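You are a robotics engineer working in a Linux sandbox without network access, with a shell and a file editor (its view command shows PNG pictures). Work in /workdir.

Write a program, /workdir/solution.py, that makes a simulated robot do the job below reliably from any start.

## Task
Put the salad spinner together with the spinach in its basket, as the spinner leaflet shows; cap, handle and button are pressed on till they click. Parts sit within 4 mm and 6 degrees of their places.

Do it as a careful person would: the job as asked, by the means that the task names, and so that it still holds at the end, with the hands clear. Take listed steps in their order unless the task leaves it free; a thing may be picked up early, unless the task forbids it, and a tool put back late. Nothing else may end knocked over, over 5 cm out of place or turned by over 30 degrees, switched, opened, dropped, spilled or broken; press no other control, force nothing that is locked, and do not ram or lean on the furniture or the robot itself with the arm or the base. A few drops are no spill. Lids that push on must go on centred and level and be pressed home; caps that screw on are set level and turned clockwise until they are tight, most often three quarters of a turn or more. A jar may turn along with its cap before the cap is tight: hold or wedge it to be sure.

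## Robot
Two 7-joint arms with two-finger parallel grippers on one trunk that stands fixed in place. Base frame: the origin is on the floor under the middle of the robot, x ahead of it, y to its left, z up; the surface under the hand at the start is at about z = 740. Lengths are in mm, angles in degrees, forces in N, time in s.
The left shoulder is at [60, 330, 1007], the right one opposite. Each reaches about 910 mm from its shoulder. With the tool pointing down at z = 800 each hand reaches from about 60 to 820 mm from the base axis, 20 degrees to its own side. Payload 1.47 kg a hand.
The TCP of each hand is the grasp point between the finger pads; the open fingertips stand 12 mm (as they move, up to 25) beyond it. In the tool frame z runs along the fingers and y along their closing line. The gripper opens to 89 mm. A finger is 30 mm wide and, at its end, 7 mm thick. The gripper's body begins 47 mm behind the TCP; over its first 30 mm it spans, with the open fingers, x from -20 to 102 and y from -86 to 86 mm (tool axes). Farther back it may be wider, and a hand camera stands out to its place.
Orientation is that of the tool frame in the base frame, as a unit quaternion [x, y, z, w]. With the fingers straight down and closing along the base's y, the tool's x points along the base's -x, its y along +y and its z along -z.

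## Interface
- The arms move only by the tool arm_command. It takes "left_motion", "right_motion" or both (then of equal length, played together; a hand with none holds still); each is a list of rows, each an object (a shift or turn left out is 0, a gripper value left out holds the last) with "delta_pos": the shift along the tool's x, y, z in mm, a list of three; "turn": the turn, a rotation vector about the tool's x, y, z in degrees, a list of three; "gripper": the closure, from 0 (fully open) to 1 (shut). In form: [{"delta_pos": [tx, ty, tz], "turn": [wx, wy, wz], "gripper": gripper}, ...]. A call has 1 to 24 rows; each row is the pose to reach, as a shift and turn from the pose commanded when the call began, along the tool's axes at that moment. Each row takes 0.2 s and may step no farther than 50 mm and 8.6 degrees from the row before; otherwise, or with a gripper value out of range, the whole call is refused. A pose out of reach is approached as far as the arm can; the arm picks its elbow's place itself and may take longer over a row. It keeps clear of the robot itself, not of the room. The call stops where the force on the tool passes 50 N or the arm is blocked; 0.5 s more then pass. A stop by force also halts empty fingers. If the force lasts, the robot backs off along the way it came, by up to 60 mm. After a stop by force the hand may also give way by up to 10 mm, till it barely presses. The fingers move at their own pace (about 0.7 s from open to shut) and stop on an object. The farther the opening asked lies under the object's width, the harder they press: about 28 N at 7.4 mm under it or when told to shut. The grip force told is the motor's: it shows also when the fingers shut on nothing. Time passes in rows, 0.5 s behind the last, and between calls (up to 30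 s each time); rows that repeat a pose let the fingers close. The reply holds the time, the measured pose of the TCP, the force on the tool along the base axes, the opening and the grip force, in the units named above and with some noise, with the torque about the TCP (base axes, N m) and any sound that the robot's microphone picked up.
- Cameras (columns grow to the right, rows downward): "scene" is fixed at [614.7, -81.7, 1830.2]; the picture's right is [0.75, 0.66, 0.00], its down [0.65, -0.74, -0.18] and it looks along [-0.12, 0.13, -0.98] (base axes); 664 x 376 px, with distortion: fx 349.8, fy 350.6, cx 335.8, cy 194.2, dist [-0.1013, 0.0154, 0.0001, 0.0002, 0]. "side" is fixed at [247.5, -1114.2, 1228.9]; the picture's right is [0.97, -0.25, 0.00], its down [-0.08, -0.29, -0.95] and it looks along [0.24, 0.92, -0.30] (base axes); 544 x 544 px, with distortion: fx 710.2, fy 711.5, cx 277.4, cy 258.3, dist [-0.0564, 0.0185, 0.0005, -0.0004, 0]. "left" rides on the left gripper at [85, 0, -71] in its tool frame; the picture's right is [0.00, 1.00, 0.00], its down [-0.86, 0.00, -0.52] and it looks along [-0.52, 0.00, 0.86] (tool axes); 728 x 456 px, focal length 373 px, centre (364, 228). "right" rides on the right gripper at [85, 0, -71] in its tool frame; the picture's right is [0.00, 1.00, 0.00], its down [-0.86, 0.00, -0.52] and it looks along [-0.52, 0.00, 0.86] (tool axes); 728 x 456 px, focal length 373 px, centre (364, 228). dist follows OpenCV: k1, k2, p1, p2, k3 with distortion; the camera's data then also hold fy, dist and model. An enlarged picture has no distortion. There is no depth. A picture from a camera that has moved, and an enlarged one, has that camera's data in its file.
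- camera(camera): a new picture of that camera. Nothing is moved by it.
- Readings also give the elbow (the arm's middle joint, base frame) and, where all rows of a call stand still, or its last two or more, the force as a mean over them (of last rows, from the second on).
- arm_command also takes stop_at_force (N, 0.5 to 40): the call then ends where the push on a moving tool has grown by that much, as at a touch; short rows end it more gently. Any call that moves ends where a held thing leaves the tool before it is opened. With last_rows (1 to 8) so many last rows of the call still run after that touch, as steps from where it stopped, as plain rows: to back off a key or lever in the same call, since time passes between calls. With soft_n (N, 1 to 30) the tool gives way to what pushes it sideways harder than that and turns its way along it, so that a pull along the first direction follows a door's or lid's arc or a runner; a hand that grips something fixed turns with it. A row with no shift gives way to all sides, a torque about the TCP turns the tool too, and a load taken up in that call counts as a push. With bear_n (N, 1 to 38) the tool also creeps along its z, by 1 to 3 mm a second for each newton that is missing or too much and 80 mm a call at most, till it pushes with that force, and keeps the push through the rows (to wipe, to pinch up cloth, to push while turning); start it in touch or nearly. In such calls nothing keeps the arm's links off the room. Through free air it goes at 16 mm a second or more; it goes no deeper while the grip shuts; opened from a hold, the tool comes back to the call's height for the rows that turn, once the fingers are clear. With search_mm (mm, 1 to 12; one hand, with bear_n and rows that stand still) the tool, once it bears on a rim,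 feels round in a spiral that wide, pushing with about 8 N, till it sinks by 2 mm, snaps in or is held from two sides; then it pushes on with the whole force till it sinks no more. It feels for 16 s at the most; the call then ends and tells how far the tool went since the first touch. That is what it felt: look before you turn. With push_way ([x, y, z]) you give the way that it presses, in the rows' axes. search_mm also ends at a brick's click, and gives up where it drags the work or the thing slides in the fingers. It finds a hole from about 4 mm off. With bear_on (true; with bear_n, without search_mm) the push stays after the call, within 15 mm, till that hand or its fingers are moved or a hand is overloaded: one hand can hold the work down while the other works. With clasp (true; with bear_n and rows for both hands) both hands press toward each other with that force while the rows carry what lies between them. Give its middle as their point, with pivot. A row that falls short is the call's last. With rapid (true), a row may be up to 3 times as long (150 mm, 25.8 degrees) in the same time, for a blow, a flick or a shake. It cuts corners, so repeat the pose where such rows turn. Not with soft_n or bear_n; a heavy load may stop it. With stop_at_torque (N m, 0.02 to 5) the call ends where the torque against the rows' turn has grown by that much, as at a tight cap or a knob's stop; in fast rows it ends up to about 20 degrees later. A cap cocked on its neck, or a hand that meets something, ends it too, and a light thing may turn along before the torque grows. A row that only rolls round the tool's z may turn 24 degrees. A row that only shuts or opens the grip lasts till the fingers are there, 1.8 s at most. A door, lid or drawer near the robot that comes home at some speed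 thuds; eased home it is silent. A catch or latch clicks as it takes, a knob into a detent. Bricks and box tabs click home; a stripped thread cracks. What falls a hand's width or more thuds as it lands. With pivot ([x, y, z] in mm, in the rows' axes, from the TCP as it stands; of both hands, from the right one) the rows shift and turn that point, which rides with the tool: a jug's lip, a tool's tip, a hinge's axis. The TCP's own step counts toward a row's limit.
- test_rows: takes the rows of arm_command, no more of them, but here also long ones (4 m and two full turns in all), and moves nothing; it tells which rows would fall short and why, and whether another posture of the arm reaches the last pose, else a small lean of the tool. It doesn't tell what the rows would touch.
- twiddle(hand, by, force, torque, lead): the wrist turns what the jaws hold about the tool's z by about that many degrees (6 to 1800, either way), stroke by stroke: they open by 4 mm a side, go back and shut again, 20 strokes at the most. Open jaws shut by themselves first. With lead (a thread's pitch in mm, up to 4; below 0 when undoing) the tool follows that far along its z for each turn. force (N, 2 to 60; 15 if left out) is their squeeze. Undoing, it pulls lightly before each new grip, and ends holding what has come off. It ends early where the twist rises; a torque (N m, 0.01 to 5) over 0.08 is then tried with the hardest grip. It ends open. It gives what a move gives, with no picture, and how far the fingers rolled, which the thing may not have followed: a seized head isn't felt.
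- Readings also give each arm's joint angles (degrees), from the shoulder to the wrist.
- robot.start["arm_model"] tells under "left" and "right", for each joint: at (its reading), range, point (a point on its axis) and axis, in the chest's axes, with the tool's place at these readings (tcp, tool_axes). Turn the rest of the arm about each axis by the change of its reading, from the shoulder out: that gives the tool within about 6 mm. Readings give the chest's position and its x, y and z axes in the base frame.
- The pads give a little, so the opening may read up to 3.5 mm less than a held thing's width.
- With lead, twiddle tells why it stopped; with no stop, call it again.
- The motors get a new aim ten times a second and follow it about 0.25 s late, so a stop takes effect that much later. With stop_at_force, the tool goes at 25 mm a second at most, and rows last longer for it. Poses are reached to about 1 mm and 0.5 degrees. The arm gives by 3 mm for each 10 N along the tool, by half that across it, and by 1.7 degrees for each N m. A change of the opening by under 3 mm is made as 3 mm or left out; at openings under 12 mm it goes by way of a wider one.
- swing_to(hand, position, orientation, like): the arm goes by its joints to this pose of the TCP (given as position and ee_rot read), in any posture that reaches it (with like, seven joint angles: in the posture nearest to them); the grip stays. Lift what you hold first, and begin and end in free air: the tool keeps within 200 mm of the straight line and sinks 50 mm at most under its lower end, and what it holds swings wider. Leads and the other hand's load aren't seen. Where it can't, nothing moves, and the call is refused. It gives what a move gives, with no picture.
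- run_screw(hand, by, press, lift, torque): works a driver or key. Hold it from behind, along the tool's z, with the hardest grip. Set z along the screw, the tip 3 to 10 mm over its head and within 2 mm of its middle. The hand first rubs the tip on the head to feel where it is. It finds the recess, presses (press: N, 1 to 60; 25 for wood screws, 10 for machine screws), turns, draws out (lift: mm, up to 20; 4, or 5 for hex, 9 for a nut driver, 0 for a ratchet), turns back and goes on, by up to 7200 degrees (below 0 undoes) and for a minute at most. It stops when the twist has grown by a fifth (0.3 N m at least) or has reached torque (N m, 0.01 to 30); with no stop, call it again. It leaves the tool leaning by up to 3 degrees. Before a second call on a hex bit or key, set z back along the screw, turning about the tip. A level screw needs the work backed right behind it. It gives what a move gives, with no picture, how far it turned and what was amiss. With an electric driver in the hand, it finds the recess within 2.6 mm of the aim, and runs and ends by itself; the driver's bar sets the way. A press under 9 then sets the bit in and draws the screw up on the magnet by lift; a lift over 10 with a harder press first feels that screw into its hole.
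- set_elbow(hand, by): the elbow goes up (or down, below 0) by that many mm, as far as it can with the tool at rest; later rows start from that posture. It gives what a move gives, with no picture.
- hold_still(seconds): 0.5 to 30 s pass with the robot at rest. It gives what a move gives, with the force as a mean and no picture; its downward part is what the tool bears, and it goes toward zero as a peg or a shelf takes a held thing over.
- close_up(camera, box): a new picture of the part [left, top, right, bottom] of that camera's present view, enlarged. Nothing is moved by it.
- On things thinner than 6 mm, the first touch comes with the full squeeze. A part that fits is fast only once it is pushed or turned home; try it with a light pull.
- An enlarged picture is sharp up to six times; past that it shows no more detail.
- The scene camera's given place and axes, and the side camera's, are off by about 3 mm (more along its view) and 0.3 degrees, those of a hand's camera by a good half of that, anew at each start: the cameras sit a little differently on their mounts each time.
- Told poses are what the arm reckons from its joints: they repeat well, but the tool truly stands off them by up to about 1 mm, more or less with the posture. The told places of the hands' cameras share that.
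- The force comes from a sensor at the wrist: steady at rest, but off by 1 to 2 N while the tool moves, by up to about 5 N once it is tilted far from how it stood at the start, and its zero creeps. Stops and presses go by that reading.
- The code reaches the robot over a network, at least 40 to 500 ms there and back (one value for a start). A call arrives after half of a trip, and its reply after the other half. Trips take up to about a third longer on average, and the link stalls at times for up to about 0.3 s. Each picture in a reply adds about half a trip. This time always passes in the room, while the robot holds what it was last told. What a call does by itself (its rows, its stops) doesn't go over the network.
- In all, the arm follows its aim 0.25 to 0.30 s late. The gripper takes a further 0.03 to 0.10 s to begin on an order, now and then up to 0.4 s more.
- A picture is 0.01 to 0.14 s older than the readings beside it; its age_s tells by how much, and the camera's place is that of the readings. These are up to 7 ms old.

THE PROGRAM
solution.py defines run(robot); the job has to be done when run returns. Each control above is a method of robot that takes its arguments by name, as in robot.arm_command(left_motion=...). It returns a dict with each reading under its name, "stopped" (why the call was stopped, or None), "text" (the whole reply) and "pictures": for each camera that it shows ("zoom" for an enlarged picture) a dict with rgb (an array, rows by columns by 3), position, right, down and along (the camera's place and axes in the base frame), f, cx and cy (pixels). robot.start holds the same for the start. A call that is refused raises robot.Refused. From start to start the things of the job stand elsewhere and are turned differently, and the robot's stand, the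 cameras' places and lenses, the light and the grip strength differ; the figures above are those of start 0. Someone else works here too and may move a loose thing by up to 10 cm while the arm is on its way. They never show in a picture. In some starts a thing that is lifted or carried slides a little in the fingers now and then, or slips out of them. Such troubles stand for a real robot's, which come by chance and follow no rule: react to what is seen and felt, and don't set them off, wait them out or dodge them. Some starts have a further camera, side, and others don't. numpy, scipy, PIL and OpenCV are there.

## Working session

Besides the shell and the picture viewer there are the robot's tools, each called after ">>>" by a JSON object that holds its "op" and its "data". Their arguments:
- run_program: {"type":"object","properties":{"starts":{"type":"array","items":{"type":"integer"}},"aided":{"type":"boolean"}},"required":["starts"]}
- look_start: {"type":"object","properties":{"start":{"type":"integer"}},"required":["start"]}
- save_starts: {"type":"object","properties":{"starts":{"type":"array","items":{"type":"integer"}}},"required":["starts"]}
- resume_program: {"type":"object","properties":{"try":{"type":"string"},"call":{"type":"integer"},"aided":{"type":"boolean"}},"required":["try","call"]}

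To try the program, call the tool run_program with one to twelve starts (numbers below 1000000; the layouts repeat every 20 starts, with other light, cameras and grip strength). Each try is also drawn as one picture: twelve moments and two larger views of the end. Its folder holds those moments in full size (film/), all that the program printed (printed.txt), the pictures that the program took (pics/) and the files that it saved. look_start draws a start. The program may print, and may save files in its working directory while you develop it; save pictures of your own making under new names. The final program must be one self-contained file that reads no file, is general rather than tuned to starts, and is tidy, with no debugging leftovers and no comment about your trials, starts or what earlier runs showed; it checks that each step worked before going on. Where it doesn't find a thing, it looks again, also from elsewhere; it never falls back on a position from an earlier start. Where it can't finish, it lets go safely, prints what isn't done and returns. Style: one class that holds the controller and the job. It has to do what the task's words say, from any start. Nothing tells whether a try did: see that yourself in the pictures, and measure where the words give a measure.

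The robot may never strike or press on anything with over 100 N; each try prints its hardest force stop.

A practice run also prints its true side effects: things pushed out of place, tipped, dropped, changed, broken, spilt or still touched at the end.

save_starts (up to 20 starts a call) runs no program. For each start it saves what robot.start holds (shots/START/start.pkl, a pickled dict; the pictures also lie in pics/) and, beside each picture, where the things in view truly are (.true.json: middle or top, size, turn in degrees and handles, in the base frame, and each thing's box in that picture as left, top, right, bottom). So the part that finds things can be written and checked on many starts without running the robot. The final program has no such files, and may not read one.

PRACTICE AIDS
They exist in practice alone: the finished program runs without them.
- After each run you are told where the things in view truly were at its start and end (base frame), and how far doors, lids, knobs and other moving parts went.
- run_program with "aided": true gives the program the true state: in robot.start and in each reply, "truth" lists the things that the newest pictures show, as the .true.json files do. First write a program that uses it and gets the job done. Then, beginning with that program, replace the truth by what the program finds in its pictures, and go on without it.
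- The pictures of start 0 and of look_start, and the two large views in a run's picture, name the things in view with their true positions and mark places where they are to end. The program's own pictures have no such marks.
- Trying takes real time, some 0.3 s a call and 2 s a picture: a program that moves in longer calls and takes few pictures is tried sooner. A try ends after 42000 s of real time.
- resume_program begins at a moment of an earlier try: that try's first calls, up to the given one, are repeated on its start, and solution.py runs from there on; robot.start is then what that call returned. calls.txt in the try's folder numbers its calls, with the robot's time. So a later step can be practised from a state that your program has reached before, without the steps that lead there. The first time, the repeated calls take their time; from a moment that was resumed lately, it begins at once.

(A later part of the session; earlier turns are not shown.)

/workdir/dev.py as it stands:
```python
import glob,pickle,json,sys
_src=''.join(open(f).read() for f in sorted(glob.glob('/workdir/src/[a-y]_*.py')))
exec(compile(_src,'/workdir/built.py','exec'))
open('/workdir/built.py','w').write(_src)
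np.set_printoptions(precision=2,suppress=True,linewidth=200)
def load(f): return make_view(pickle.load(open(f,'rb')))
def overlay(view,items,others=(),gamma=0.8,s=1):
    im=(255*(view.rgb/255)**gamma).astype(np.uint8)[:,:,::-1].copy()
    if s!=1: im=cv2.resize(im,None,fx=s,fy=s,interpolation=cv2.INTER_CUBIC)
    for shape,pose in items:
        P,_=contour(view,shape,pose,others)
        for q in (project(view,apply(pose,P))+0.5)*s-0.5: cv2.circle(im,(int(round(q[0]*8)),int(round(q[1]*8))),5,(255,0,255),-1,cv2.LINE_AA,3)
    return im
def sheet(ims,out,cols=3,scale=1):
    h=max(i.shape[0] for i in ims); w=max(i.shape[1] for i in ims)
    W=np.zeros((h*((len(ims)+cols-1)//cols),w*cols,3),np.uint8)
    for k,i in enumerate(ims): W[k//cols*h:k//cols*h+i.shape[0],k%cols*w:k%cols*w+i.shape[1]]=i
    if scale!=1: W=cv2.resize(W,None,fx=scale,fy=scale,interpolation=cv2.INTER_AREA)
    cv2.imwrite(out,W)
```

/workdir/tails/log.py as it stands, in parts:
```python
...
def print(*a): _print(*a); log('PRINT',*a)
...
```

>>> {"op": "run_program", "data": {"starts": [780,781,784,788,789,791,792,794,795,797], "aided": false}}

```text
start 780: the program ran to its end; ended at 661 s after 391 calls; force stops 0; side effects: none; picture: runs/062_start780/film.png
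truly, at the start (base frame, mm): spinner bowl middle [584.0, 96.0, 788.0], turned -92.0 degrees; spinner basket middle [614.0, 298.0, 780.0], turned -90.0 degrees; bunch of fresh spinach middle [659.0, 424.0, 764.0], turned 21.0 degrees; bunch of fresh spinach middle [588.0, 425.0, 764.0], turned -30.0 degrees; bunch of fresh spinach middle [449.0, 229.0, 764.0], turned -46.0 degrees; drive disc middle [480.0, 402.0, 765.0], turned -90.0 degrees; spinner lid middle [601.0, -148.0, 760.0], turned -90.0 degrees; small gear middle [545.0, -300.0, 752.0], turned 61.0 degrees; crank wheel middle [459.0, -154.0, 757.0], turned -159.0 degrees; axle cap middle [655.0, -282.0, 751.0], turned 177.0 degrees; crank handle middle [411.0, -278.0, 755.0], turned -115.0 degrees; brake button middle [459.0, -322.0, 759.0], turned 1.0 degrees; grey tray middle [548.0, -190.0, 745.0], turned -90.0 degrees; grey tray middle [548.0, 350.0, 745.0], turned -90.0 degrees
truly, at the end (base frame, mm): spinner bowl middle [585.0, 96.0, 788.0], turned -91.0 degrees; spinner basket middle [584.0, 96.0, 784.0], turned -89.0 degrees; bunch of fresh spinach middle [558.0, 114.0, 771.0], turned -9.0 degrees; bunch of fresh spinach middle [613.0, 109.0, 771.0], turned -60.0 degrees; bunch of fresh spinach middle [584.0, 63.0, 771.0], turned -61.0 degrees; drive disc middle [584.0, 96.0, 835.0], turned -89.0 degrees; spinner lid middle [583.0, 95.0, 846.0], turned -91.0 degrees; small gear middle [583.0, 96.0, 847.0], turned 91.0 degrees; crank wheel middle [583.0, 53.0, 853.0], turned -91.0 degrees; axle cap middle [583.0, 53.0, 861.0], turned -153.0 degrees; crank handle middle [583.0, 33.0, 871.0], turned 133.0 degrees; brake button middle [584.0, 145.0, 855.0], turned 0.0 degrees; grey tray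 middle [548.0, 350.0, 745.0], turned -90.0 degrees; grey tray middle [548.0, -190.0, 745.0], turned -90.0 degrees; spinner leaflet middle [843.0, 119.0, 873.0], turned -84.0 degrees
Trying again: the wheel is no longer where it was.
The salad spinner is together.

start 781: the program ran to its end; ended at 632 s after 385 calls; force stops 0; side effects: none; picture: runs/062_start781/film.png
truly, at the start (base frame, mm): spinner bowl middle [579.0, 27.0, 788.0], turned -76.0 degrees; spinner basket middle [649.0, 251.0, 780.0], turned -89.0 degrees; bunch of fresh spinach middle [687.0, 399.0, 764.0], turned -89.0 degrees; bunch of fresh spinach middle [620.0, 378.0, 764.0], turned -29.0 degrees; bunch of fresh spinach middle [527.0, 207.0, 764.0], turned -111.0 degrees; drive disc middle [512.0, 352.0, 765.0], turned -89.0 degrees; spinner lid middle [651.0, -198.0, 760.0], turned -90.0 degrees; small gear middle [693.0, -368.0, 752.0], turned -113.0 degrees; crank wheel middle [498.0, -132.0, 757.0], turned -132.0 degrees; axle cap middle [523.0, -267.0, 751.0], turned 145.0 degrees; crank handle middle [463.0, -258.0, 755.0], turned -117.0 degrees; brake button middle [573.0, -340.0, 759.0], turned -94.0 degrees; grey tray middle [598.0, -240.0, 745.0], turned -90.0 degrees; grey tray middle [582.0, 302.0, 745.0], turned -89.0 degrees
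truly, at the end (base frame, mm): spinner bowl middle [579.0, 27.0, 788.0], turned -76.0 degrees; spinner basket middle [578.0, 28.0, 784.0], turned -88.0 degrees; bunch of fresh spinach middle [603.0, 50.0, 771.0], turned -120.0 degrees; bunch of fresh spinach middle [551.0, 41.0, 771.0], turned -58.0 degrees; bunch of fresh spinach middle [579.0, -2.0, 771.0], turned -127.0 degrees; drive disc middle [579.0, 28.0, 835.0], turned -89.0 degrees; spinner lid middle [578.0, 27.0, 846.0], turned -92.0 degrees; small gear middle [579.0, 27.0, 847.0], turned -89.0 degrees; crank wheel middle [577.0, -16.0, 853.0], turned -92.0 degrees; axle cap middle [577.0, -16.0, 861.0], turned 174.0 degrees; crank handle middle [577.0, -36.0, 871.0], turned -71.0 degrees; brake button middle [580.0, 77.0, 855.0], turned -95.0 degrees; grey tray middle [582.0, 302.0, 745.0], turned -89.0 degrees; grey tray middle [598.0, -240.0, 745.0], turned -90.0 degrees; spinner leaflet middle [902.0, -8.0, 873.0], turned -80.0 degrees
Trying again: the wheel does not go onto its seat.
The salad spinner is together.

start 784: the program ran to its end; ended at 619 s after 385 calls; force stops 0; side effects: none; picture: runs/062_start784/film.png
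truly, at the start (base frame, mm): spinner bowl middle [642.0, -23.0, 788.0], turned -89.0 degrees; spinner basket middle [695.0, 193.0, 780.0], turned -93.0 degrees; bunch of fresh spinach middle [745.0, 337.0, 764.0], turned -93.0 degrees; bunch of fresh spinach middle [676.0, 321.0, 764.0], turned -33.0 degrees; bunch of fresh spinach middle [579.0, 181.0, 764.0], turned 79.0 degrees; drive disc middle [567.0, 304.0, 765.0], turned -93.0 degrees; spinner lid middle [701.0, -248.0, 760.0], turned -90.0 degrees; small gear middle [654.0, -413.0, 752.0], turned 164.0 degrees; crank wheel middle [533.0, -196.0, 757.0], turned -132.0 degrees; axle cap middle [628.0, -367.0, 751.0], turned -75.0 degrees; crank handle middle [537.0, -271.0, 755.0], turned 84.0 degrees; brake button middle [578.0, -403.0, 759.0], turned 87.0 degrees; grey tray middle [632.0, 248.0, 745.0], turned -93.0 degrees; grey tray middle [648.0, -290.0, 745.0], turned -90.0 degrees
truly, at the end (base frame, mm): spinner bowl middle [643.0, -22.0, 788.0], turned -89.0 degrees; spinner basket middle [643.0, -23.0, 784.0], turned -94.0 degrees; bunch of fresh spinach middle [643.0, -52.0, 771.0], turned -124.0 degrees; bunch of fresh spinach middle [672.0, -3.0, 771.0], turned -63.0 degrees; bunch of fresh spinach middle [618.0, -2.0, 771.0], turned 95.0 degrees; drive disc middle [643.0, -23.0, 835.0], turned -90.0 degrees; spinner lid middle [641.0, -23.0, 846.0], turned -90.0 degrees; small gear middle [643.0, -22.0, 847.0], turned -180.0 degrees; crank wheel middle [642.0, -65.0, 853.0], turned -89.0 degrees; axle cap middle [641.0, -65.0, 861.0], turned -60.0 degrees; crank handle middle [642.0, -86.0, 871.0], turned -53.0 degrees; brake button middle [642.0, 27.0, 855.0], turned 87.0 degrees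; grey tray middle [648.0, -290.0, 745.0], turned -90.0 degrees; grey tray middle [632.0, 248.0, 745.0], turned -93.0 degrees; spinner leaflet middle [951.0, 52.0, 873.0], turned -86.0 degrees
Trying again: the spinach is no longer where it was.
The salad spinner is together.

start 788: the program ran to its end; ended at 639 s after 373 calls; force stops 0; side effects: none; picture: runs/062_start788/film.png
truly, at the start (base frame, mm): spinner bowl middle [565.0, 113.0, 788.0], turned -89.0 degrees; spinner basket middle [614.0, 348.0, 780.0], turned -90.0 degrees; bunch of fresh spinach middle [674.0, 520.0, 764.0], turned -17.0 degrees; bunch of fresh spinach middle [588.0, 475.0, 764.0], turned -30.0 degrees; bunch of fresh spinach middle [468.0, 330.0, 764.0], turned -77.0 degrees; drive disc middle [480.0, 452.0, 765.0], turned -90.0 degrees; spinner lid middle [597.0, -103.0, 760.0], turned -89.0 degrees; small gear middle [635.0, -220.0, 752.0], turned -57.0 degrees; crank wheel middle [451.0, -37.0, 757.0], turned 68.0 degrees; axle cap middle [547.0, -261.0, 751.0], turned -24.0 degrees; crank handle middle [464.0, -139.0, 755.0], turned 133.0 degrees; brake button middle [451.0, -276.0, 759.0], turned 58.0 degrees; grey tray middle [544.0, -146.0, 745.0], turned -89.0 degrees; grey tray middle [548.0, 400.0, 745.0], turned -90.0 degrees; spinner leaflet middle [818.0, 94.0, 873.0], turned -91.0 degrees
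truly, at the end (base frame, mm): spinner bowl middle [565.0, 112.0, 788.0], turned -89.0 degrees; spinner basket middle [566.0, 112.0, 784.0], turned -89.0 degrees; bunch of fresh spinach middle [538.0, 125.0, 771.0], turned -62.0 degrees; bunch of fresh spinach middle [592.0, 131.0, 771.0], turned -60.0 degrees; bunch of fresh spinach middle [563.0, 81.0, 771.0], turned -104.0 degrees; drive disc middle [567.0, 112.0, 835.0], turned -90.0 degrees; spinner lid middle [566.0, 112.0, 846.0], turned -91.0 degrees; small gear middle [567.0, 112.0, 847.0], turned 0.0 degrees; crank wheel middle [565.0, 69.0, 853.0], turned -90.0 degrees; axle cap middle [565.0, 70.0, 861.0], turned -11.0 degrees; crank handle middle [566.0, 49.0, 871.0], turned 155.0 degrees; brake button middle [566.0, 162.0, 855.0], turned 147.0 degrees; grey tray middle [544.0, -146.0, 745.0], turned -89.0 degrees; grey tray middle [548.0, 400.0, 745.0], turned -90.0 degrees; spinner leaflet middle [818.0, 94.0, 873.0], turned -91.0 degrees
The salad spinner is together.

start 789: the program ran to its end; ended at 622 s after 373 calls; force stops 0; side effects: none; picture: runs/062_start789/film.png
truly, at the start (base frame, mm): spinner bowl middle [611.0, 84.0, 788.0], turned -95.0 degrees; spinner basket middle [714.0, 298.0, 780.0], turned -90.0 degrees; bunch of fresh spinach middle [759.0, 461.0, 764.0], turned 106.0 degrees; bunch of fresh spinach middle [688.0, 425.0, 764.0], turned -30.0 degrees; bunch of fresh spinach middle [597.0, 256.0, 764.0], turned 143.0 degrees; drive disc middle [580.0, 402.0, 765.0], turned -90.0 degrees; spinner lid middle [678.0, -142.0, 760.0], turned -88.0 degrees; small gear middle [751.0, -292.0, 752.0], turned -6.0 degrees; crank wheel middle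 [524.0, -110.0, 757.0], turned -48.0 degrees; axle cap middle [636.0, -289.0, 751.0], turned 121.0 degrees; crank handle middle [518.0, -200.0, 755.0], turned -53.0 degrees; brake button middle [571.0, -288.0, 759.0], turned -88.0 degrees; grey tray middle [627.0, -186.0, 745.0], turned -88.0 degrees; grey tray middle [648.0, 350.0, 745.0], turned -90.0 degrees
truly, at the end (base frame, mm): spinner bowl middle [611.0, 83.0, 788.0], turned -95.0 degrees; spinner basket middle [612.0, 82.0, 784.0], turned -90.0 degrees; bunch of fresh spinach middle [574.0, 93.0, 771.0], turned 78.0 degrees; bunch of fresh spinach middle [613.0, 52.0, 771.0], turned -61.0 degrees; bunch of fresh spinach middle [634.0, 103.0, 771.0], turned 126.0 degrees; drive disc middle [612.0, 82.0, 835.0], turned -90.0 degrees; spinner lid middle [610.0, 82.0, 846.0], turned -90.0 degrees; small gear middle [611.0, 82.0, 847.0], turned 91.0 degrees; crank wheel middle [610.0, 39.0, 853.0], turned -91.0 degrees; axle cap middle [610.0, 39.0, 861.0], turned 151.0 degrees; crank handle middle [610.0, 19.0, 871.0], turned -85.0 degrees; brake button middle [610.0, 132.0, 855.0], turned -27.0 degrees; grey tray middle [627.0, -186.0, 745.0], turned -88.0 degrees; grey tray middle [648.0, 350.0, 745.0], turned -90.0 degrees
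The salad spinner is together.

start 791: the program ran to its end; ended at 756 s after 385 calls; force stops 0; side effects: none; picture: runs/062_start791/film.png
truly, at the start (base frame, mm): spinner bowl middle [602.0, -12.0, 788.0], turned -88.0 degrees; spinner basket middle [702.0, 202.0, 780.0], turned -88.0 degrees; bunch of fresh spinach middle [740.0, 350.0, 764.0], turned -88.0 degrees; bunch of fresh spinach middle [673.0, 328.0, 764.0], turned -28.0 degrees; bunch of fresh spinach middle [543.0, 160.0, 764.0], turned 32.0 degrees; drive disc middle [566.0, 302.0, 765.0], turned -88.0 degrees; spinner lid middle [674.0, -231.0, 760.0], turned -89.0 degrees; small gear middle [620.0, -365.0, 752.0], turned -70.0 degrees; crank wheel middle [528.0, -240.0, 757.0], turned -10.0 degrees; axle cap middle [735.0, -363.0, 751.0], turned -28.0 degrees; crank handle middle [525.0, -309.0, 755.0], turned -103.0 degrees; brake button middle [681.0, -394.0, 759.0], turned 24.0 degrees; grey tray middle [622.0, -274.0, 745.0], turned -89.0 degrees; grey tray middle [635.0, 252.0, 745.0], turned -88.0 degrees
truly, at the end (base frame, mm): spinner bowl middle [602.0, -12.0, 788.0], turned -88.0 degrees; spinner basket middle [602.0, -11.0, 784.0], turned -95.0 degrees; bunch of fresh spinach middle [603.0, -42.0, 771.0], turned -148.0 degrees; bunch of fresh spinach middle [629.0, 8.0, 771.0], turned -58.0 degrees; bunch of fresh spinach middle [574.0, 3.0, 771.0], turned 15.0 degrees; drive disc middle [602.0, -11.0, 835.0], turned -91.0 degrees; spinner lid middle [602.0, -13.0, 846.0], turned -91.0 degrees; small gear middle [602.0, -11.0, 847.0], turned 0.0 degrees; crank wheel middle [602.0, -56.0, 853.0], turned -92.0 degrees; axle cap middle [601.0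, -56.0, 861.0], turned -30.0 degrees; crank handle middle [601.0, -76.0, 871.0], turned -92.0 degrees; brake button middle [604.0, 37.0, 855.0], turned 23.0 degrees; grey tray middle [622.0, -274.0, 745.0], turned -89.0 degrees; grey tray middle [635.0, 252.0, 745.0], turned -88.0 degrees
Trying again: the disc is no longer where it was.
The salad spinner is together.

start 792: the program ran to its end; ended at 588 s after 378 calls; force stops 0; side effects: none; picture: runs/062_start792/film.png
truly, at the start (base frame, mm): spinner bowl middle [451.0, 32.0, 788.0], turned -76.0 degrees; spinner basket middle [514.0, 248.0, 780.0], turned -90.0 degrees; bunch of fresh spinach middle [628.0, 394.0, 760.0], turned -143.0 degrees; bunch of fresh spinach middle [520.0, 418.0, 764.0], turned -155.0 degrees; bunch of fresh spinach middle [353.0, 210.0, 764.0], turned 30.0 degrees; drive disc middle [380.0, 352.0, 765.0], turned -90.0 degrees; spinner lid middle [501.0, -198.0, 760.0], turned -90.0 degrees; small gear middle [545.0, -345.0, 752.0], turned 158.0 degrees; crank wheel middle [343.0, -196.0, 757.0], turned -76.0 degrees; axle cap middle [356.0, -300.0, 751.0], turned 14.0 degrees; crank handle middle [324.0, -269.0, 755.0], turned 44.0 degrees; brake button middle [413.0, -372.0, 759.0], turned 144.0 degrees; grey tray middle [448.0, 300.0, 745.0], turned -90.0 degrees; grey tray middle [448.0, -240.0, 745.0], turned -90.0 degrees
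truly, at the end (base frame, mm): spinner bowl middle [451.0, 32.0, 788.0], turned -76.0 degrees; spinner basket middle [450.0, 33.0, 784.0], turned -105.0 degrees; bunch of fresh spinach middle [423.0, 49.0, 771.0], turned 172.0 degrees; bunch of fresh spinach middle [478.0, 48.0, 771.0], turned 162.0 degrees; bunch of fresh spinach middle [450.0, 1.0, 771.0], turned 15.0 degrees; drive disc middle [450.0, 33.0, 835.0], turned -89.0 degrees; spinner lid middle [449.0, 32.0, 846.0], turned -90.0 degrees; small gear middle [450.0, 33.0, 847.0], turned -179.0 degrees; crank wheel middle [450.0, -11.0, 853.0], turned -89.0 degrees; axle cap middle [449.0, -11.0, 861.0], turned -17.0 degrees; crank handle middle [450.0, -31.0, 871.0], turned 50.0 degrees; brake button middle [450.0, 82.0, 855.0], turned 143.0 degrees; grey tray middle [448.0, -240.0, 745.0], turned -90.0 degrees; grey tray middle [448.0, 300.0, 745.0], turned -90.0 degrees; spinner leaflet middle [741.0, -27.0, 873.0], turned -90.0 degrees
The salad spinner is together.

start 794: the program ran to its end; ended at 694 s after 382 calls; force stops 0; side effects: none; picture: runs/062_start794/film.png
truly, at the start (base frame, mm): spinner bowl middle [590.0, 38.0, 788.0], turned -1.0 degrees; spinner basket middle [714.0, 248.0, 780.0], turned -90.0 degrees; bunch of fresh spinach middle [702.0, 414.0, 764.0], turned 86.0 degrees; bunch of fresh spinach middle [830.0, 439.0, 760.0], turned 82.0 degrees; bunch of fresh spinach middle [560.0, 185.0, 764.0], turned -56.0 degrees; drive disc middle [580.0, 352.0, 765.0], turned -90.0 degrees; spinner lid middle [701.0, -198.0, 760.0], turned -90.0 degrees; small gear middle [729.0, -352.0, 752.0], turned 41.0 degrees; crank wheel middle [548.0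, -160.0, 757.0], turned -50.0 degrees; axle cap middle [683.0, -366.0, 751.0], turned -21.0 degrees; crank handle middle [520.0, -326.0, 755.0], turned 127.0 degrees; brake button middle [574.0, -315.0, 759.0], turned 160.0 degrees; grey tray middle [648.0, 300.0, 745.0], turned -90.0 degrees; grey tray middle [648.0, -240.0, 745.0], turned -90.0 degrees
truly, at the end (base frame, mm): spinner bowl middle [590.0, 38.0, 788.0], turned -1.0 degrees; spinner basket middle [590.0, 37.0, 784.0], turned -88.0 degrees; bunch of fresh spinach middle [614.0, 52.0, 771.0], turned 57.0 degrees; bunch of fresh spinach middle [558.0, 61.0, 771.0], turned 29.0 degrees; bunch of fresh spinach middle [590.0, 4.0, 771.0], turned -66.0 degrees; drive disc middle [590.0, 36.0, 835.0], turned -89.0 degrees; spinner lid middle [588.0, 37.0, 846.0], turned -91.0 degrees; small gear middle [589.0, 37.0, 847.0], turned 91.0 degrees; crank wheel middle [587.0, -6.0, 853.0], turned -91.0 degrees; axle cap middle [588.0, -5.0, 861.0], turned 9.0 degrees; crank handle middle [587.0, -26.0, 871.0], turned 157.0 degrees; brake button middle [589.0, 87.0, 855.0], turned 160.0 degrees; grey tray middle [648.0, -240.0, 745.0], turned -90.0 degrees; grey tray middle [648.0, 300.0, 745.0], turned -90.0 degrees; spinner leaflet middle [943.0, 135.0, 873.0], turned -86.0 degrees
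The salad spinner is together.

start 795: the program ran to its end; ended at 645 s after 382 calls; force stops 0; side effects: none; picture: runs/062_start795/film.png
truly, at the start (base frame, mm): spinner bowl middle [458.0, 15.0, 788.0], turned -172.0 degrees; spinner basket middle [551.0, 225.0, 780.0], turned -91.0 degrees; bunch of fresh spinach middle [621.0, 360.0, 764.0], turned 58.0 degrees; bunch of fresh spinach middle [527.0, 353.0, 764.0], turned -31.0 degrees; bunch of fresh spinach middle [415.0, 216.0, 764.0], turned -164.0 degrees; drive disc middle [419.0, 331.0, 765.0], turned -91.0 degrees; spinner lid middle [551.0, -198.0, 760.0], turned -90.0 degrees; small gear middle [603.0, -340.0, 752.0], turned -90.0 degrees; crank wheel middle [398.0, -160.0, 757.0], turned -50.0 degrees; axle cap middle [412.0, -336.0, 751.0], turned 95.0 degrees; crank handle middle [367.0, -299.0, 755.0], turned -8.0 degrees; brake button middle [491.0, -354.0, 759.0], turned -48.0 degrees; grey tray middle [498.0, -240.0, 745.0], turned -90.0 degrees; grey tray middle [486.0, 278.0, 745.0], turned -91.0 degrees
truly, at the end (base frame, mm): spinner bowl middle [458.0, 15.0, 788.0], turned -172.0 degrees; spinner basket middle [459.0, 16.0, 784.0], turned -91.0 degrees; bunch of fresh spinach middle [488.0, 31.0, 771.0], turned 14.0 degrees; bunch of fresh spinach middle [459.0, -18.0, 771.0], turned -75.0 degrees; bunch of fresh spinach middle [433.0, 33.0, 771.0], turned -179.0 degrees; drive disc middle [459.0, 16.0, 835.0], turned -90.0 degrees; spinner lid middle [457.0, 15.0, 846.0], turned -92.0 degrees; small gear middle [458.0, 15.0, 847.0], turned -90.0 degrees; crank wheel middle [456.0, -28.0, 853.0], turned -87.0 degrees; axle cap middle [456.0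, -27.0, 861.0], turned -176.0 degrees; crank handle middle [457.0, -48.0, 871.0], turned -66.0 degrees; brake button middle [459.0, 65.0, 855.0], turned -51.0 degrees; grey tray middle [486.0, 278.0, 745.0], turned -91.0 degrees; grey tray middle [498.0, -240.0, 745.0], turned -90.0 degrees; spinner leaflet middle [794.0, -32.0, 873.0], turned -86.0 degrees
Trying again: the wheel is no longer where it was.
The salad spinner is together.

start 797: the program ran to its end; ended at 711 s after 380 calls; force stops 0; side effects: none; picture: runs/062_start797/film.png
truly, at the start (base frame, mm): spinner bowl middle [429.0, 81.0, 788.0], turned -75.0 degrees; spinner basket middle [564.0, 298.0, 780.0], turned -90.0 degrees; bunch of fresh spinach middle [675.0, 489.0, 760.0], turned -160.0 degrees; bunch of fresh spinach middle [577.0, 474.0, 764.0], turned -142.0 degrees; bunch of fresh spinach middle [403.0, 260.0, 764.0], turned 30.0 degrees; drive disc middle [430.0, 402.0, 765.0], turned -90.0 degrees; spinner lid middle [535.0, -152.0, 760.0], turned -91.0 degrees; small gear middle [584.0, -295.0, 752.0], turned -91.0 degrees; crank wheel middle [383.0, -112.0, 757.0], turned -51.0 degrees; axle cap middle [529.0, -273.0, 751.0], turned -122.0 degrees; crank handle middle [345.0, -187.0, 755.0], turned 66.0 degrees; brake button middle [458.0, -273.0, 759.0], turned -116.0 degrees; grey tray middle [481.0, -193.0, 745.0], turned -91.0 degrees; grey tray middle [498.0, 350.0, 745.0], turned -90.0 degrees
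truly, at the end (base frame, mm): spinner bowl middle [429.0, 81.0, 788.0], turned -75.0 degrees; spinner basket middle [429.0, 81.0, 784.0], turned -90.0 degrees; bunch of fresh spinach middle [400.0, 94.0, 771.0], turned 171.0 degrees; bunch of fresh spinach middle [429.0, 50.0, 771.0], turned 160.0 degrees; bunch of fresh spinach middle [452.0, 102.0, 771.0], turned 15.0 degrees; drive disc middle [429.0, 82.0, 835.0], turned -90.0 degrees; spinner lid middle [428.0, 80.0, 846.0], turned -90.0 degrees; small gear middle [429.0, 81.0, 847.0], turned -89.0 degrees; crank wheel middle [428.0, 38.0, 853.0], turned -89.0 degrees; axle cap middle [428.0, 38.0, 861.0], turned -77.0 degrees; crank handle middle [428.0, 17.0, 871.0], turned 126.0 degrees; brake button middle [428.0, 130.0, 855.0], turned -117.0 degrees; grey tray middle [481.0, -193.0, 745.0], turned -91.0 degrees; grey tray middle [498.0, 350.0, 745.0], turned -90.0 degrees
The salad spinner is together.
```

```bash
cd /workdir
ls runs/062_start781; for s in 780 781 784 791 795; do echo == $s; cat runs/062_start$s/printed.txt | tail -8; done; cat measure.py | head -60
```

```text
calls.txt
film
film.png
pics
printed.txt
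solution.py
== 780
Trying again: the wheel is no longer where it was.
The salad spinner is together.
== 781
Trying again: the wheel does not go onto its seat.
The salad spinner is together.
== 784
Trying again: the spinach is no longer where it was.
The salad spinner is together.
== 791
Trying again: the disc is no longer where it was.
The salad spinner is together.
== 795
Trying again: the wheel is no longer where it was.
The salad spinner is together.
from dev import *
from scipy.spatial import cKDTree
def arc(r,z,f,n=5): return [(r-f+f*np.cos(a),z-f+f*np.sin(a)) for a in np.linspace(0,np.pi/2,n)]
M={
'wheel':(dict(tip=31,root=28.6,tw=0.75,rw=1.7,h=14,hole=5.3,pr=3.5,px=21,ph=27,pc=2.5,pt=2),
  lambda p:[loft([(0,0),(p.tip,0),(p.tip,p.h),(0,p.h)],cogs(30,p.root/p.tip,p.tw/p.tip,p.rw/p.tip)),loft([(p.hole+2,p.h),(p.hole,p.h),(p.hole,0)],solid=False),
            loft([(p.pr+2,p.h),(p.pr,p.h),(p.pr,p.ph-p.pc),(p.pt,p.ph),(0,p.ph)],at=(p.px,0))]),
'gear':(dict(tip=13.6,root=10.6,tw=0.8,rw=1.7,h=16,sq=4.5),
  lambda p:[loft([(0,0),(p.tip,0),(p.tip,p.h),(0,p.h)],cogs(12,p.root/p.tip,p.tw/p.tip,p.rw/p.tip)),loft([(p.sq+2,p.h),(p.sq,p.h),(p.sq,0)],SQUARE,solid=False)]),
'cap':(dict(r=9.5,h=15,f=2.01),lambda p:[loft([(0,0),(p.r,0),*arc(p.r,p.h,p.f),(0,p.h)])]),
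'button':(dict(r=13,h=30,f=2.5,hz=20,s=9,c=2,cr=7),lambda p:[loft([(0,0),(p.cr,0),(p.s,p.c),(p.s,p.hz),(p.r,p.hz),*arc(p.r,p.h,p.f),(0,p.h)])]),
'handle':(dict(r=11.5,h=36,f=4,z1=19,z2=22.5,s=8.5),lambda p:[loft([(0,0),(p.s,0),(p.s,p.z1),(p.r,p.z2),*arc(p.r,p.h,p.f),(0,p.h)])]),
'lid':(dict(r=89,z0=6,h=10,c=0.8,hole=7.6,sx=-50,so=14.5,si=9.5,sh=25,sc=0.8,ax=42,ar=5,ah=23.5,pr=3.5,ph=33,pc=2.5,pt=2),
  lambda p:[loft([(p.hole,p.z0),(p.r,p.z0),(p.r,p.h-p.c),(p.r-p.c,p.h),(p.hole,p.h),(p.hole,p.z0)],ring(96)),
            loft([(p.so+2,p.h),(p.so,p.h),(p.so,p.sh-p.sc),(p.so-p.sc,p.sh),(p.si,p.sh),(p.si,p.h)],at=(p.sx,0)),
            loft([(p.ar+2,p.h),(p.ar,p.h),(p.ar,p.ah),(p.pr,p.ah),(p.pr,p.ph-p.pc),(p.pt,p.ph),(0,p.ph)],at=(p.ax,0))]),
'disc':(dict(r=75,z0=5,h=8,hr=12,hh=18,jr=7,jh=23,jc=1,sq=4,sh=39,st=2,top=43),
  lambda p:[loft([(0,p.z0),(p.r,p.z0),(p.r,p.h),(p.hr,p.h),(p.hr,p.hh),(p.jr,p.hh),(p.jr,p.jh-p.jc),(p.jr-p.jc,p.jh),(0,p.jh)],ring(96)),
            loft([(p.sq,p.jh),(p.sq,p.sh),(p.st,p.top),(0,p.top)],SQUARE)]),
'basket':(dict(ro=74,ri=70.5,h=72,hb=66,rb=73,ho=10,hi=5.4,hh=16,f=3),
  lambda p:[loft([(p.ri,p.hb),(p.rb,p.hb),(p.ro,p.h),(p.ri,p.h),(p.ri-1,p.hb)],ring(96)),loft([(p.ho+2,p.f),(p.ho,p.f),(p.ho,p.hh),(p.hi,p.hh),(p.hi,p.f)])]),
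'bowl':(dict(ro=86,ri=83.5,h=95,dr=15,dz=3,dh=7,pr=5,ph=24,pc=6,pt=1.5),
  lambda p:[loft([(p.ro-1,p.h-5),(p.ro,p.h),(p.ri,p.h),(p.ri-1,p.h-5)],ring(96),solid=False),loft([(p.dr,p.dz),(p.dr,p.dh),(p.pr,p.dh),(p.pr,p.ph-p.pc),(p.pt,p.ph),(0,p.ph)])]),
}
T={t['name'].split()[1]:t for t in json.load(open('shots/19/pics/000_scene.true.json'))['things']}
def pose0(k):
    t=T[k]; c=np.array(t['centre'])
    if k=='handle':
        R=turn((t["yaw"]+180)*Z)@turn(84*Y); return frame(c-R@[0,0,18],R)
    return upright([c[0],c[1],t['foot_top_z'][0]],t['yaw'])
if __name__=='__main__':
    ims=[]
    for k in sys.argv[1:]:
        d,fn=M[k]; sh=fn(Record(**d))
        for f in sorted(glob.glob(f'runs/008_start19/{k}_[01]_?.pkl')):
            v=load(f); ims.append(overlay(v,[(sh,pose0(k))]))
    sheet(ims,'v.png',4,0.66)
```

View /workdir/runs/062_start781/film.png

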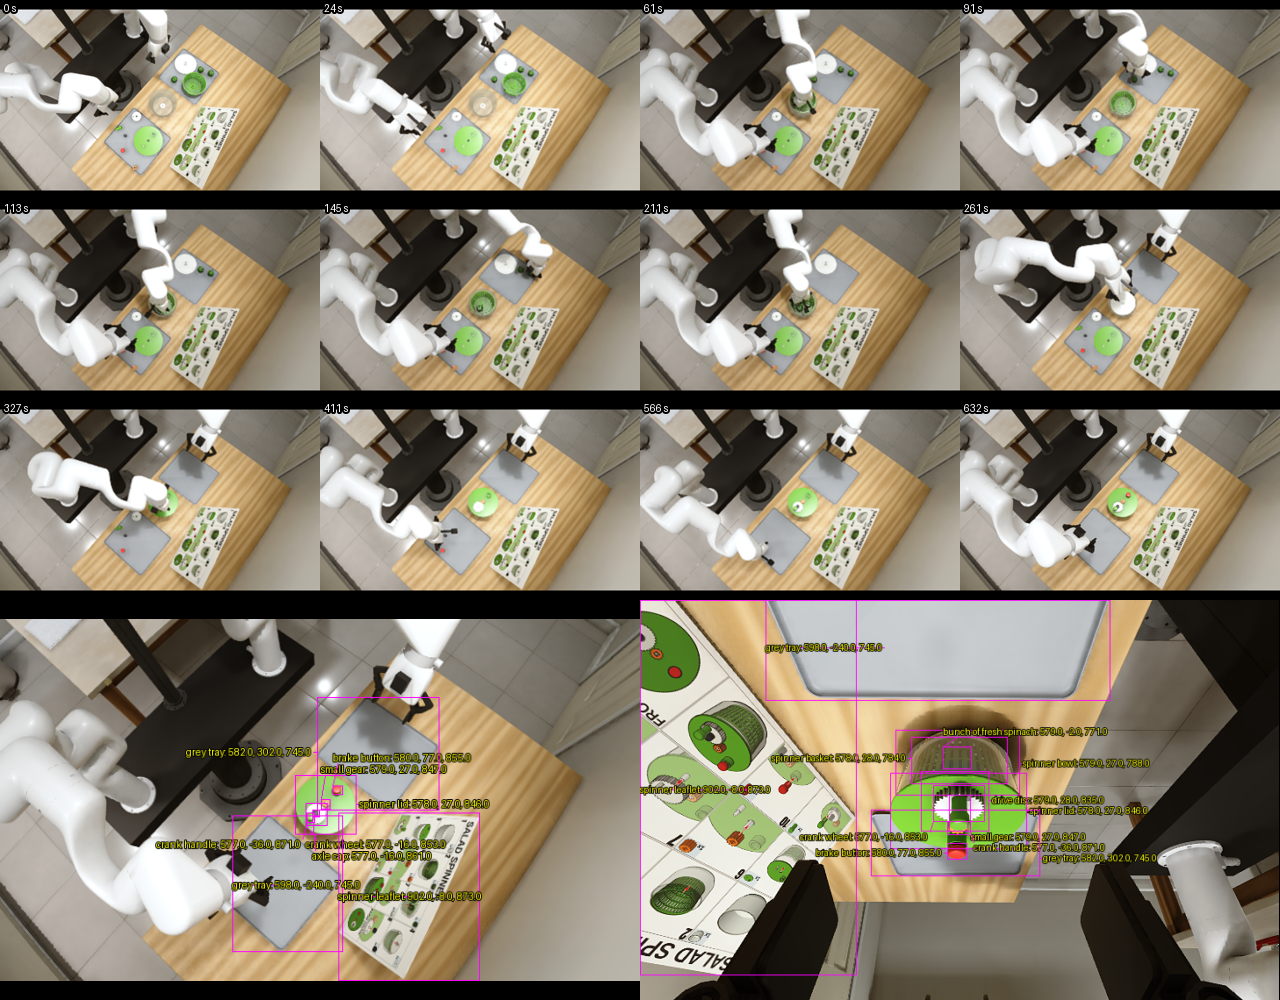

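View /workdir/runs/062_start795/film.png

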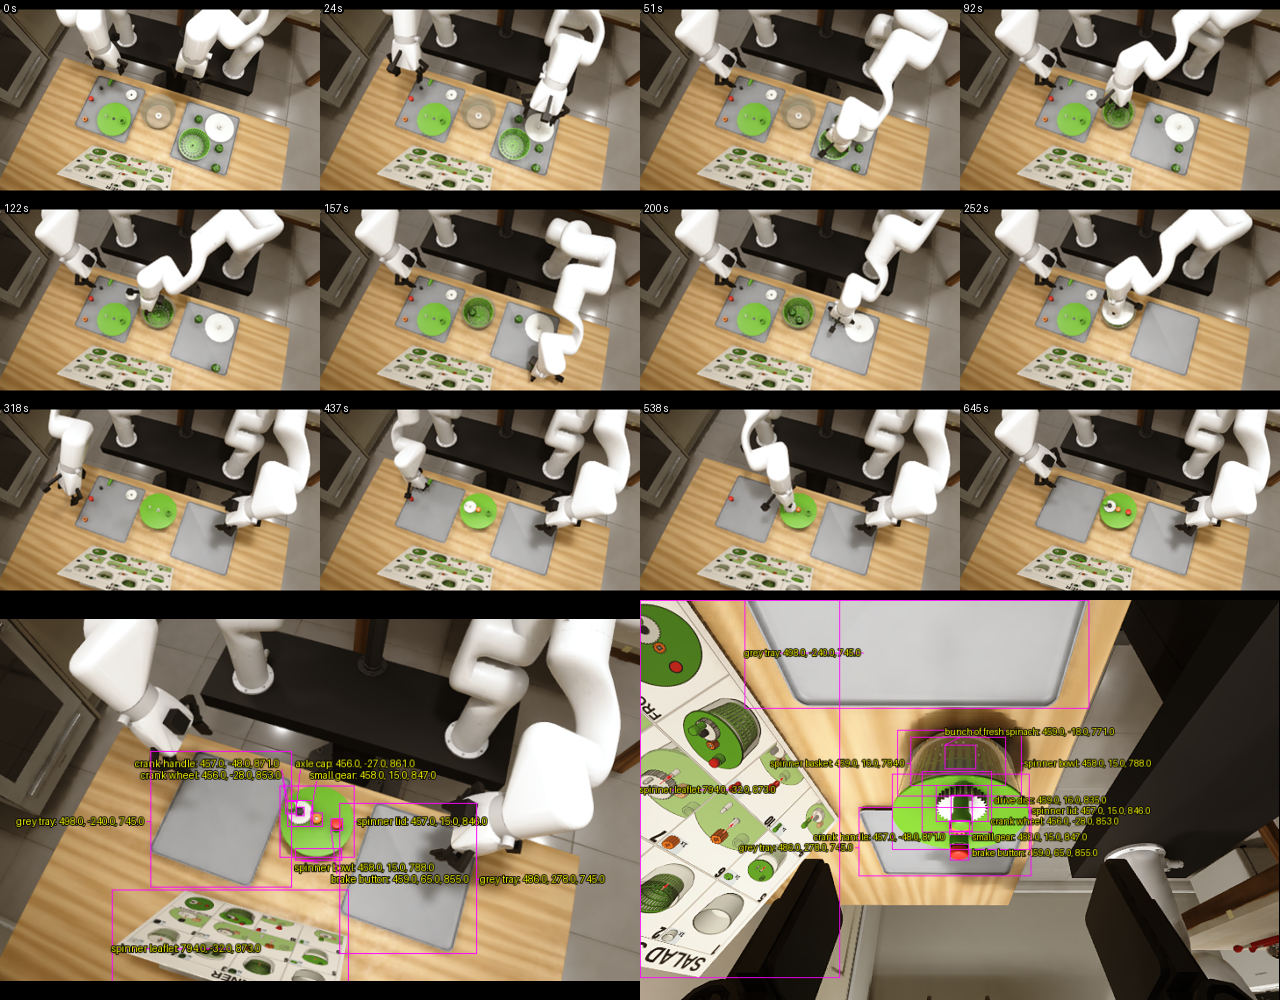

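```bash
cd /workdir && head -5 runs/062_start781/calls.txt | cut -c1-260; for d in runs/061_start* runs/062_start*; do echo "$d clicks=$(grep -ci click $d/calls.txt) thuds=$(grep -ci thud $d/calls.txt) left=$(grep -ciE 'left the|leaves|slip' $d/calls.txt) md5=$(md5sum < $d/solution.py | cut -c1-8) | $(grep -v 'is together' $d/printed.txt | tr '\n' ' ')"; done; echo; grep -nE "open\(|pickle|truth|import |np\.load|imwrite|\.save\(" solution.py; grep -nE "^class |^def run" solution.py; python3 -m py_compile solution.py && echo compiled; awk 'length>120' solution.py | wc -l; grep -nE "#" solution.py | head -40
```

```text
1 5.5 s arm_command
2 6.4 s arm_command
3 6.5 s camera
4 12.3 s arm_command
5 13.2 s arm_command
runs/061_start762 clicks=0 thuds=0 left=0 md5=1f3805fb | Trying again: the tray's rim is caught with the handle. Trying again: the handle must first be set down in a better pose. 
runs/061_start763 clicks=0 thuds=0 left=0 md5=1f3805fb | 
runs/061_start765 clicks=0 thuds=0 left=0 md5=1f3805fb | Trying again: the spinach has slipped out of the fingers. Trying again: the disc is no longer where it was. 
runs/061_start766 clicks=0 thuds=0 left=0 md5=1f3805fb | 
runs/061_start767 clicks=0 thuds=0 left=0 md5=1f3805fb | Trying again: the lid has slipped out of the fingers. Trying again: the lid has slipped out of the fingers. Trying again: the gear has slipped out of the fingers. 
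runs/061_start770 clicks=0 thuds=0 left=0 md5=1f3805fb | Trying again: the gear is no longer where it was. 
runs/061_start773 clicks=0 thuds=0 left=0 md5=1f3805fb | Trying again: the spinach is no longer where it was. Trying again: the handle has slipped out of the fingers. Trying again: the handle must first be set down in a better pose. 
runs/061_start776 clicks=0 thuds=0 left=0 md5=1f3805fb | Trying again: the cap is no longer where it was. 
runs/061_start778 clicks=0 thuds=0 left=0 md5=1f3805fb | Trying again: the button is no longer where it was. 
runs/061_start779 clicks=0 thuds=0 left=0 md5=1f3805fb | Trying again: the lid is no longer where it was. 
runs/062_start780 clicks=0 thuds=0 left=0 md5=1f3805fb | Trying again: the wheel is no longer where it was. 
runs/062_start781 clicks=0 thuds=0 left=0 md5=1f3805fb | Trying again: the wheel does not go onto its seat. 
runs/062_start784 clicks=0 thuds=0 left=0 md5=1f3805fb | Trying again: the spinach is no longer where it was. 
runs/062_start788 clicks=0 thuds=0 left=0 md5=1f3805fb | 
runs/062_start789 clicks=0 thuds=0 left=0 md5=1f3805fb | 
runs/062_start791 clicks=0 thuds=0 left=0 md5=1f3805fb | Trying again: the disc is no longer where it was. 
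runs/062_start792 clicks=0 thuds=0 left=0 md5=1f3805fb | 
runs/062_start794 clicks=0 thuds=0 left=0 md5=1f3805fb | 
runs/062_start795 clicks=0 thuds=0 left=0 md5=1f3805fb | Trying again: the wheel is no longer where it was. 
runs/062_start797 clicks=0 thuds=0 left=0 md5=1f3805fb | 

6:import re
7:from functools import cache
8:from itertools import product
9:from types import SimpleNamespace as Record
11:import cv2
12:import numpy as np
13:from scipy import ndimage
14:from scipy.spatial.transform import Rotation
788:class SpinnerJob:
1589:def run(robot):
compiled
0
16:# ------------------------------------------------------------------ geometry
78:# -------------------------------------------------------------- shape models
187:# ---------------------------------------------------------------- the parts
244:# -------------------------------------------------------------------- vision
535:# ------------------------------------------------------------ arms and hands
629:# ------------------------------------------------------------------ the plan
786:# ------------------------------------------------------------------- the job
803:    # ---- moving
983:    # ---- seeing
1199:    # ---- planning
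1276:    # ---- handling
1554:    # ---- the whole job
```

```bash
cd /workdir && python3 - <<'EOF'
import numpy as np
# end states of batch 062 as reported (x, y, z, yaw)
E={
780:dict(bowl=(585,96),basket=(584,96),disc=(584,96,-89),lid=(583,95,-91),gear=(583,96,91),wheel=(583,53,-91),cap=(583,53),handle=(583,33),button=(584,145)),
781:dict(bowl=(579,27),basket=(578,28),disc=(579,28,-89),lid=(578,27,-92),gear=(579,27,-89),wheel=(577,-16,-92),cap=(577,-16),handle=(577,-36),button=(580,77)),
784:dict(bowl=(643,-22),basket=(643,-23),disc=(643,-23,-90),lid=(641,-23,-90),gear=(643,-22,-180),wheel=(642,-65,-89),cap=(641,-65),handle=(642,-86),button=(642,27)),
788:dict(bowl=(565,112),basket=(566,112),disc=(567,112,-90),lid=(566,112,-91),gear=(567,112,0),wheel=(565,69,-90),cap=(565,70),handle=(566,49),button=(566,162)),
789:dict(bowl=(611,83),basket=(612,82),disc=(612,82,-90),lid=(610,82,-90),gear=(611,82,91),wheel=(610,39,-91),cap=(610,39),handle=(610,19),button=(610,132)),
791:dict(bowl=(602,-12),basket=(602,-11),disc=(602,-11,-91),lid=(602,-13,-91),gear=(602,-11,0),wheel=(602,-56,-92),cap=(601,-56),handle=(601,-76),button=(604,37)),
792:dict(bowl=(451,32),basket=(450,33),disc=(450,33,-89),lid=(449,32,-90),gear=(450,33,-179),wheel=(450,-11,-89),cap=(449,-11),handle=(450,-31),button=(450,82)),
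794:dict(bowl=(590,38),basket=(590,37),disc=(590,36,-89),lid=(588,37,-91),gear=(589,37,91),wheel=(587,-6,-91),cap=(588,-5),handle=(587,-26),button=(589,87)),
795:dict(bowl=(458,15),basket=(459,16),disc=(459,16,-90),lid=(457,15,-92),gear=(458,15,-90),wheel=(456,-28,-87),cap=(456,-27),handle=(457,-48),button=(459,65)),
797:dict(bowl=(429,81),basket=(429,81),disc=(429,82,-90),lid=(428,80,-90),gear=(429,81,-89),wheel=(428,38,-89),cap=(428,38),handle=(428,17),button=(428,130)),
}
u=lambda a:np.array([np.cos(np.radians(a)),np.sin(np.radians(a))])
w=lambda a,p:(a+p/2)%p-p/2
for s,e in E.items():
    P={k:np.array(v[:2],float) for k,v in e.items()}
    d={'basket':P['basket']-P['bowl'],'disc':P['disc']-P['basket'],'lid':P['lid']-P['bowl'],'gear':P['gear']-P['disc'],
       'wheel':P['wheel']-P['lid']-42*u(e['lid'][2]),'cap':P['cap']-P['lid']-42*u(e['lid'][2]),
       'handle':P['handle']-P['wheel']-21*u(e['wheel'][2]),'button':P['button']-P['lid']+50*u(e['lid'][2])}
    k=max(d,key=lambda k:np.hypot(*d[k]))
    print(s,'worst',k,round(np.hypot(*d[k]),1),'mm; lid-disc',w(e['lid'][2]-e['disc'][2],360),'gear-disc',w(e['gear'][2]-e['disc'][2],90),'wheel-lid',w(e['wheel'][2]-e['lid'][2],360))
EOF
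```

```text
780 worst lid 2.2 mm; lid-disc -2.0 gear-disc 0.0 wheel-lid 0.0
781 worst basket 1.4 mm; lid-disc -3.0 gear-disc 0.0 wheel-lid 0.0
784 worst lid 2.2 mm; lid-disc 0.0 gear-disc 0.0 wheel-lid 1.0
788 worst handle 1.4 mm; lid-disc -1.0 gear-disc 0.0 wheel-lid 1.0
789 worst basket 1.4 mm; lid-disc 0.0 gear-disc 1.0 wheel-lid -1.0
791 worst wheel 1.2 mm; lid-disc 0.0 gear-disc 1.0 wheel-lid -1.0
792 worst lid 2.0 mm; lid-disc -1.0 gear-disc 0.0 wheel-lid 1.0
794 worst lid 2.2 mm; lid-disc -2.0 gear-disc 0.0 wheel-lid 0.0
795 worst basket 1.4 mm; lid-disc -2.0 gear-disc 0.0 wheel-lid 5.0
797 worst lid 1.4 mm; lid-disc 0.0 gear-disc 1.0 wheel-lid 1.0
```

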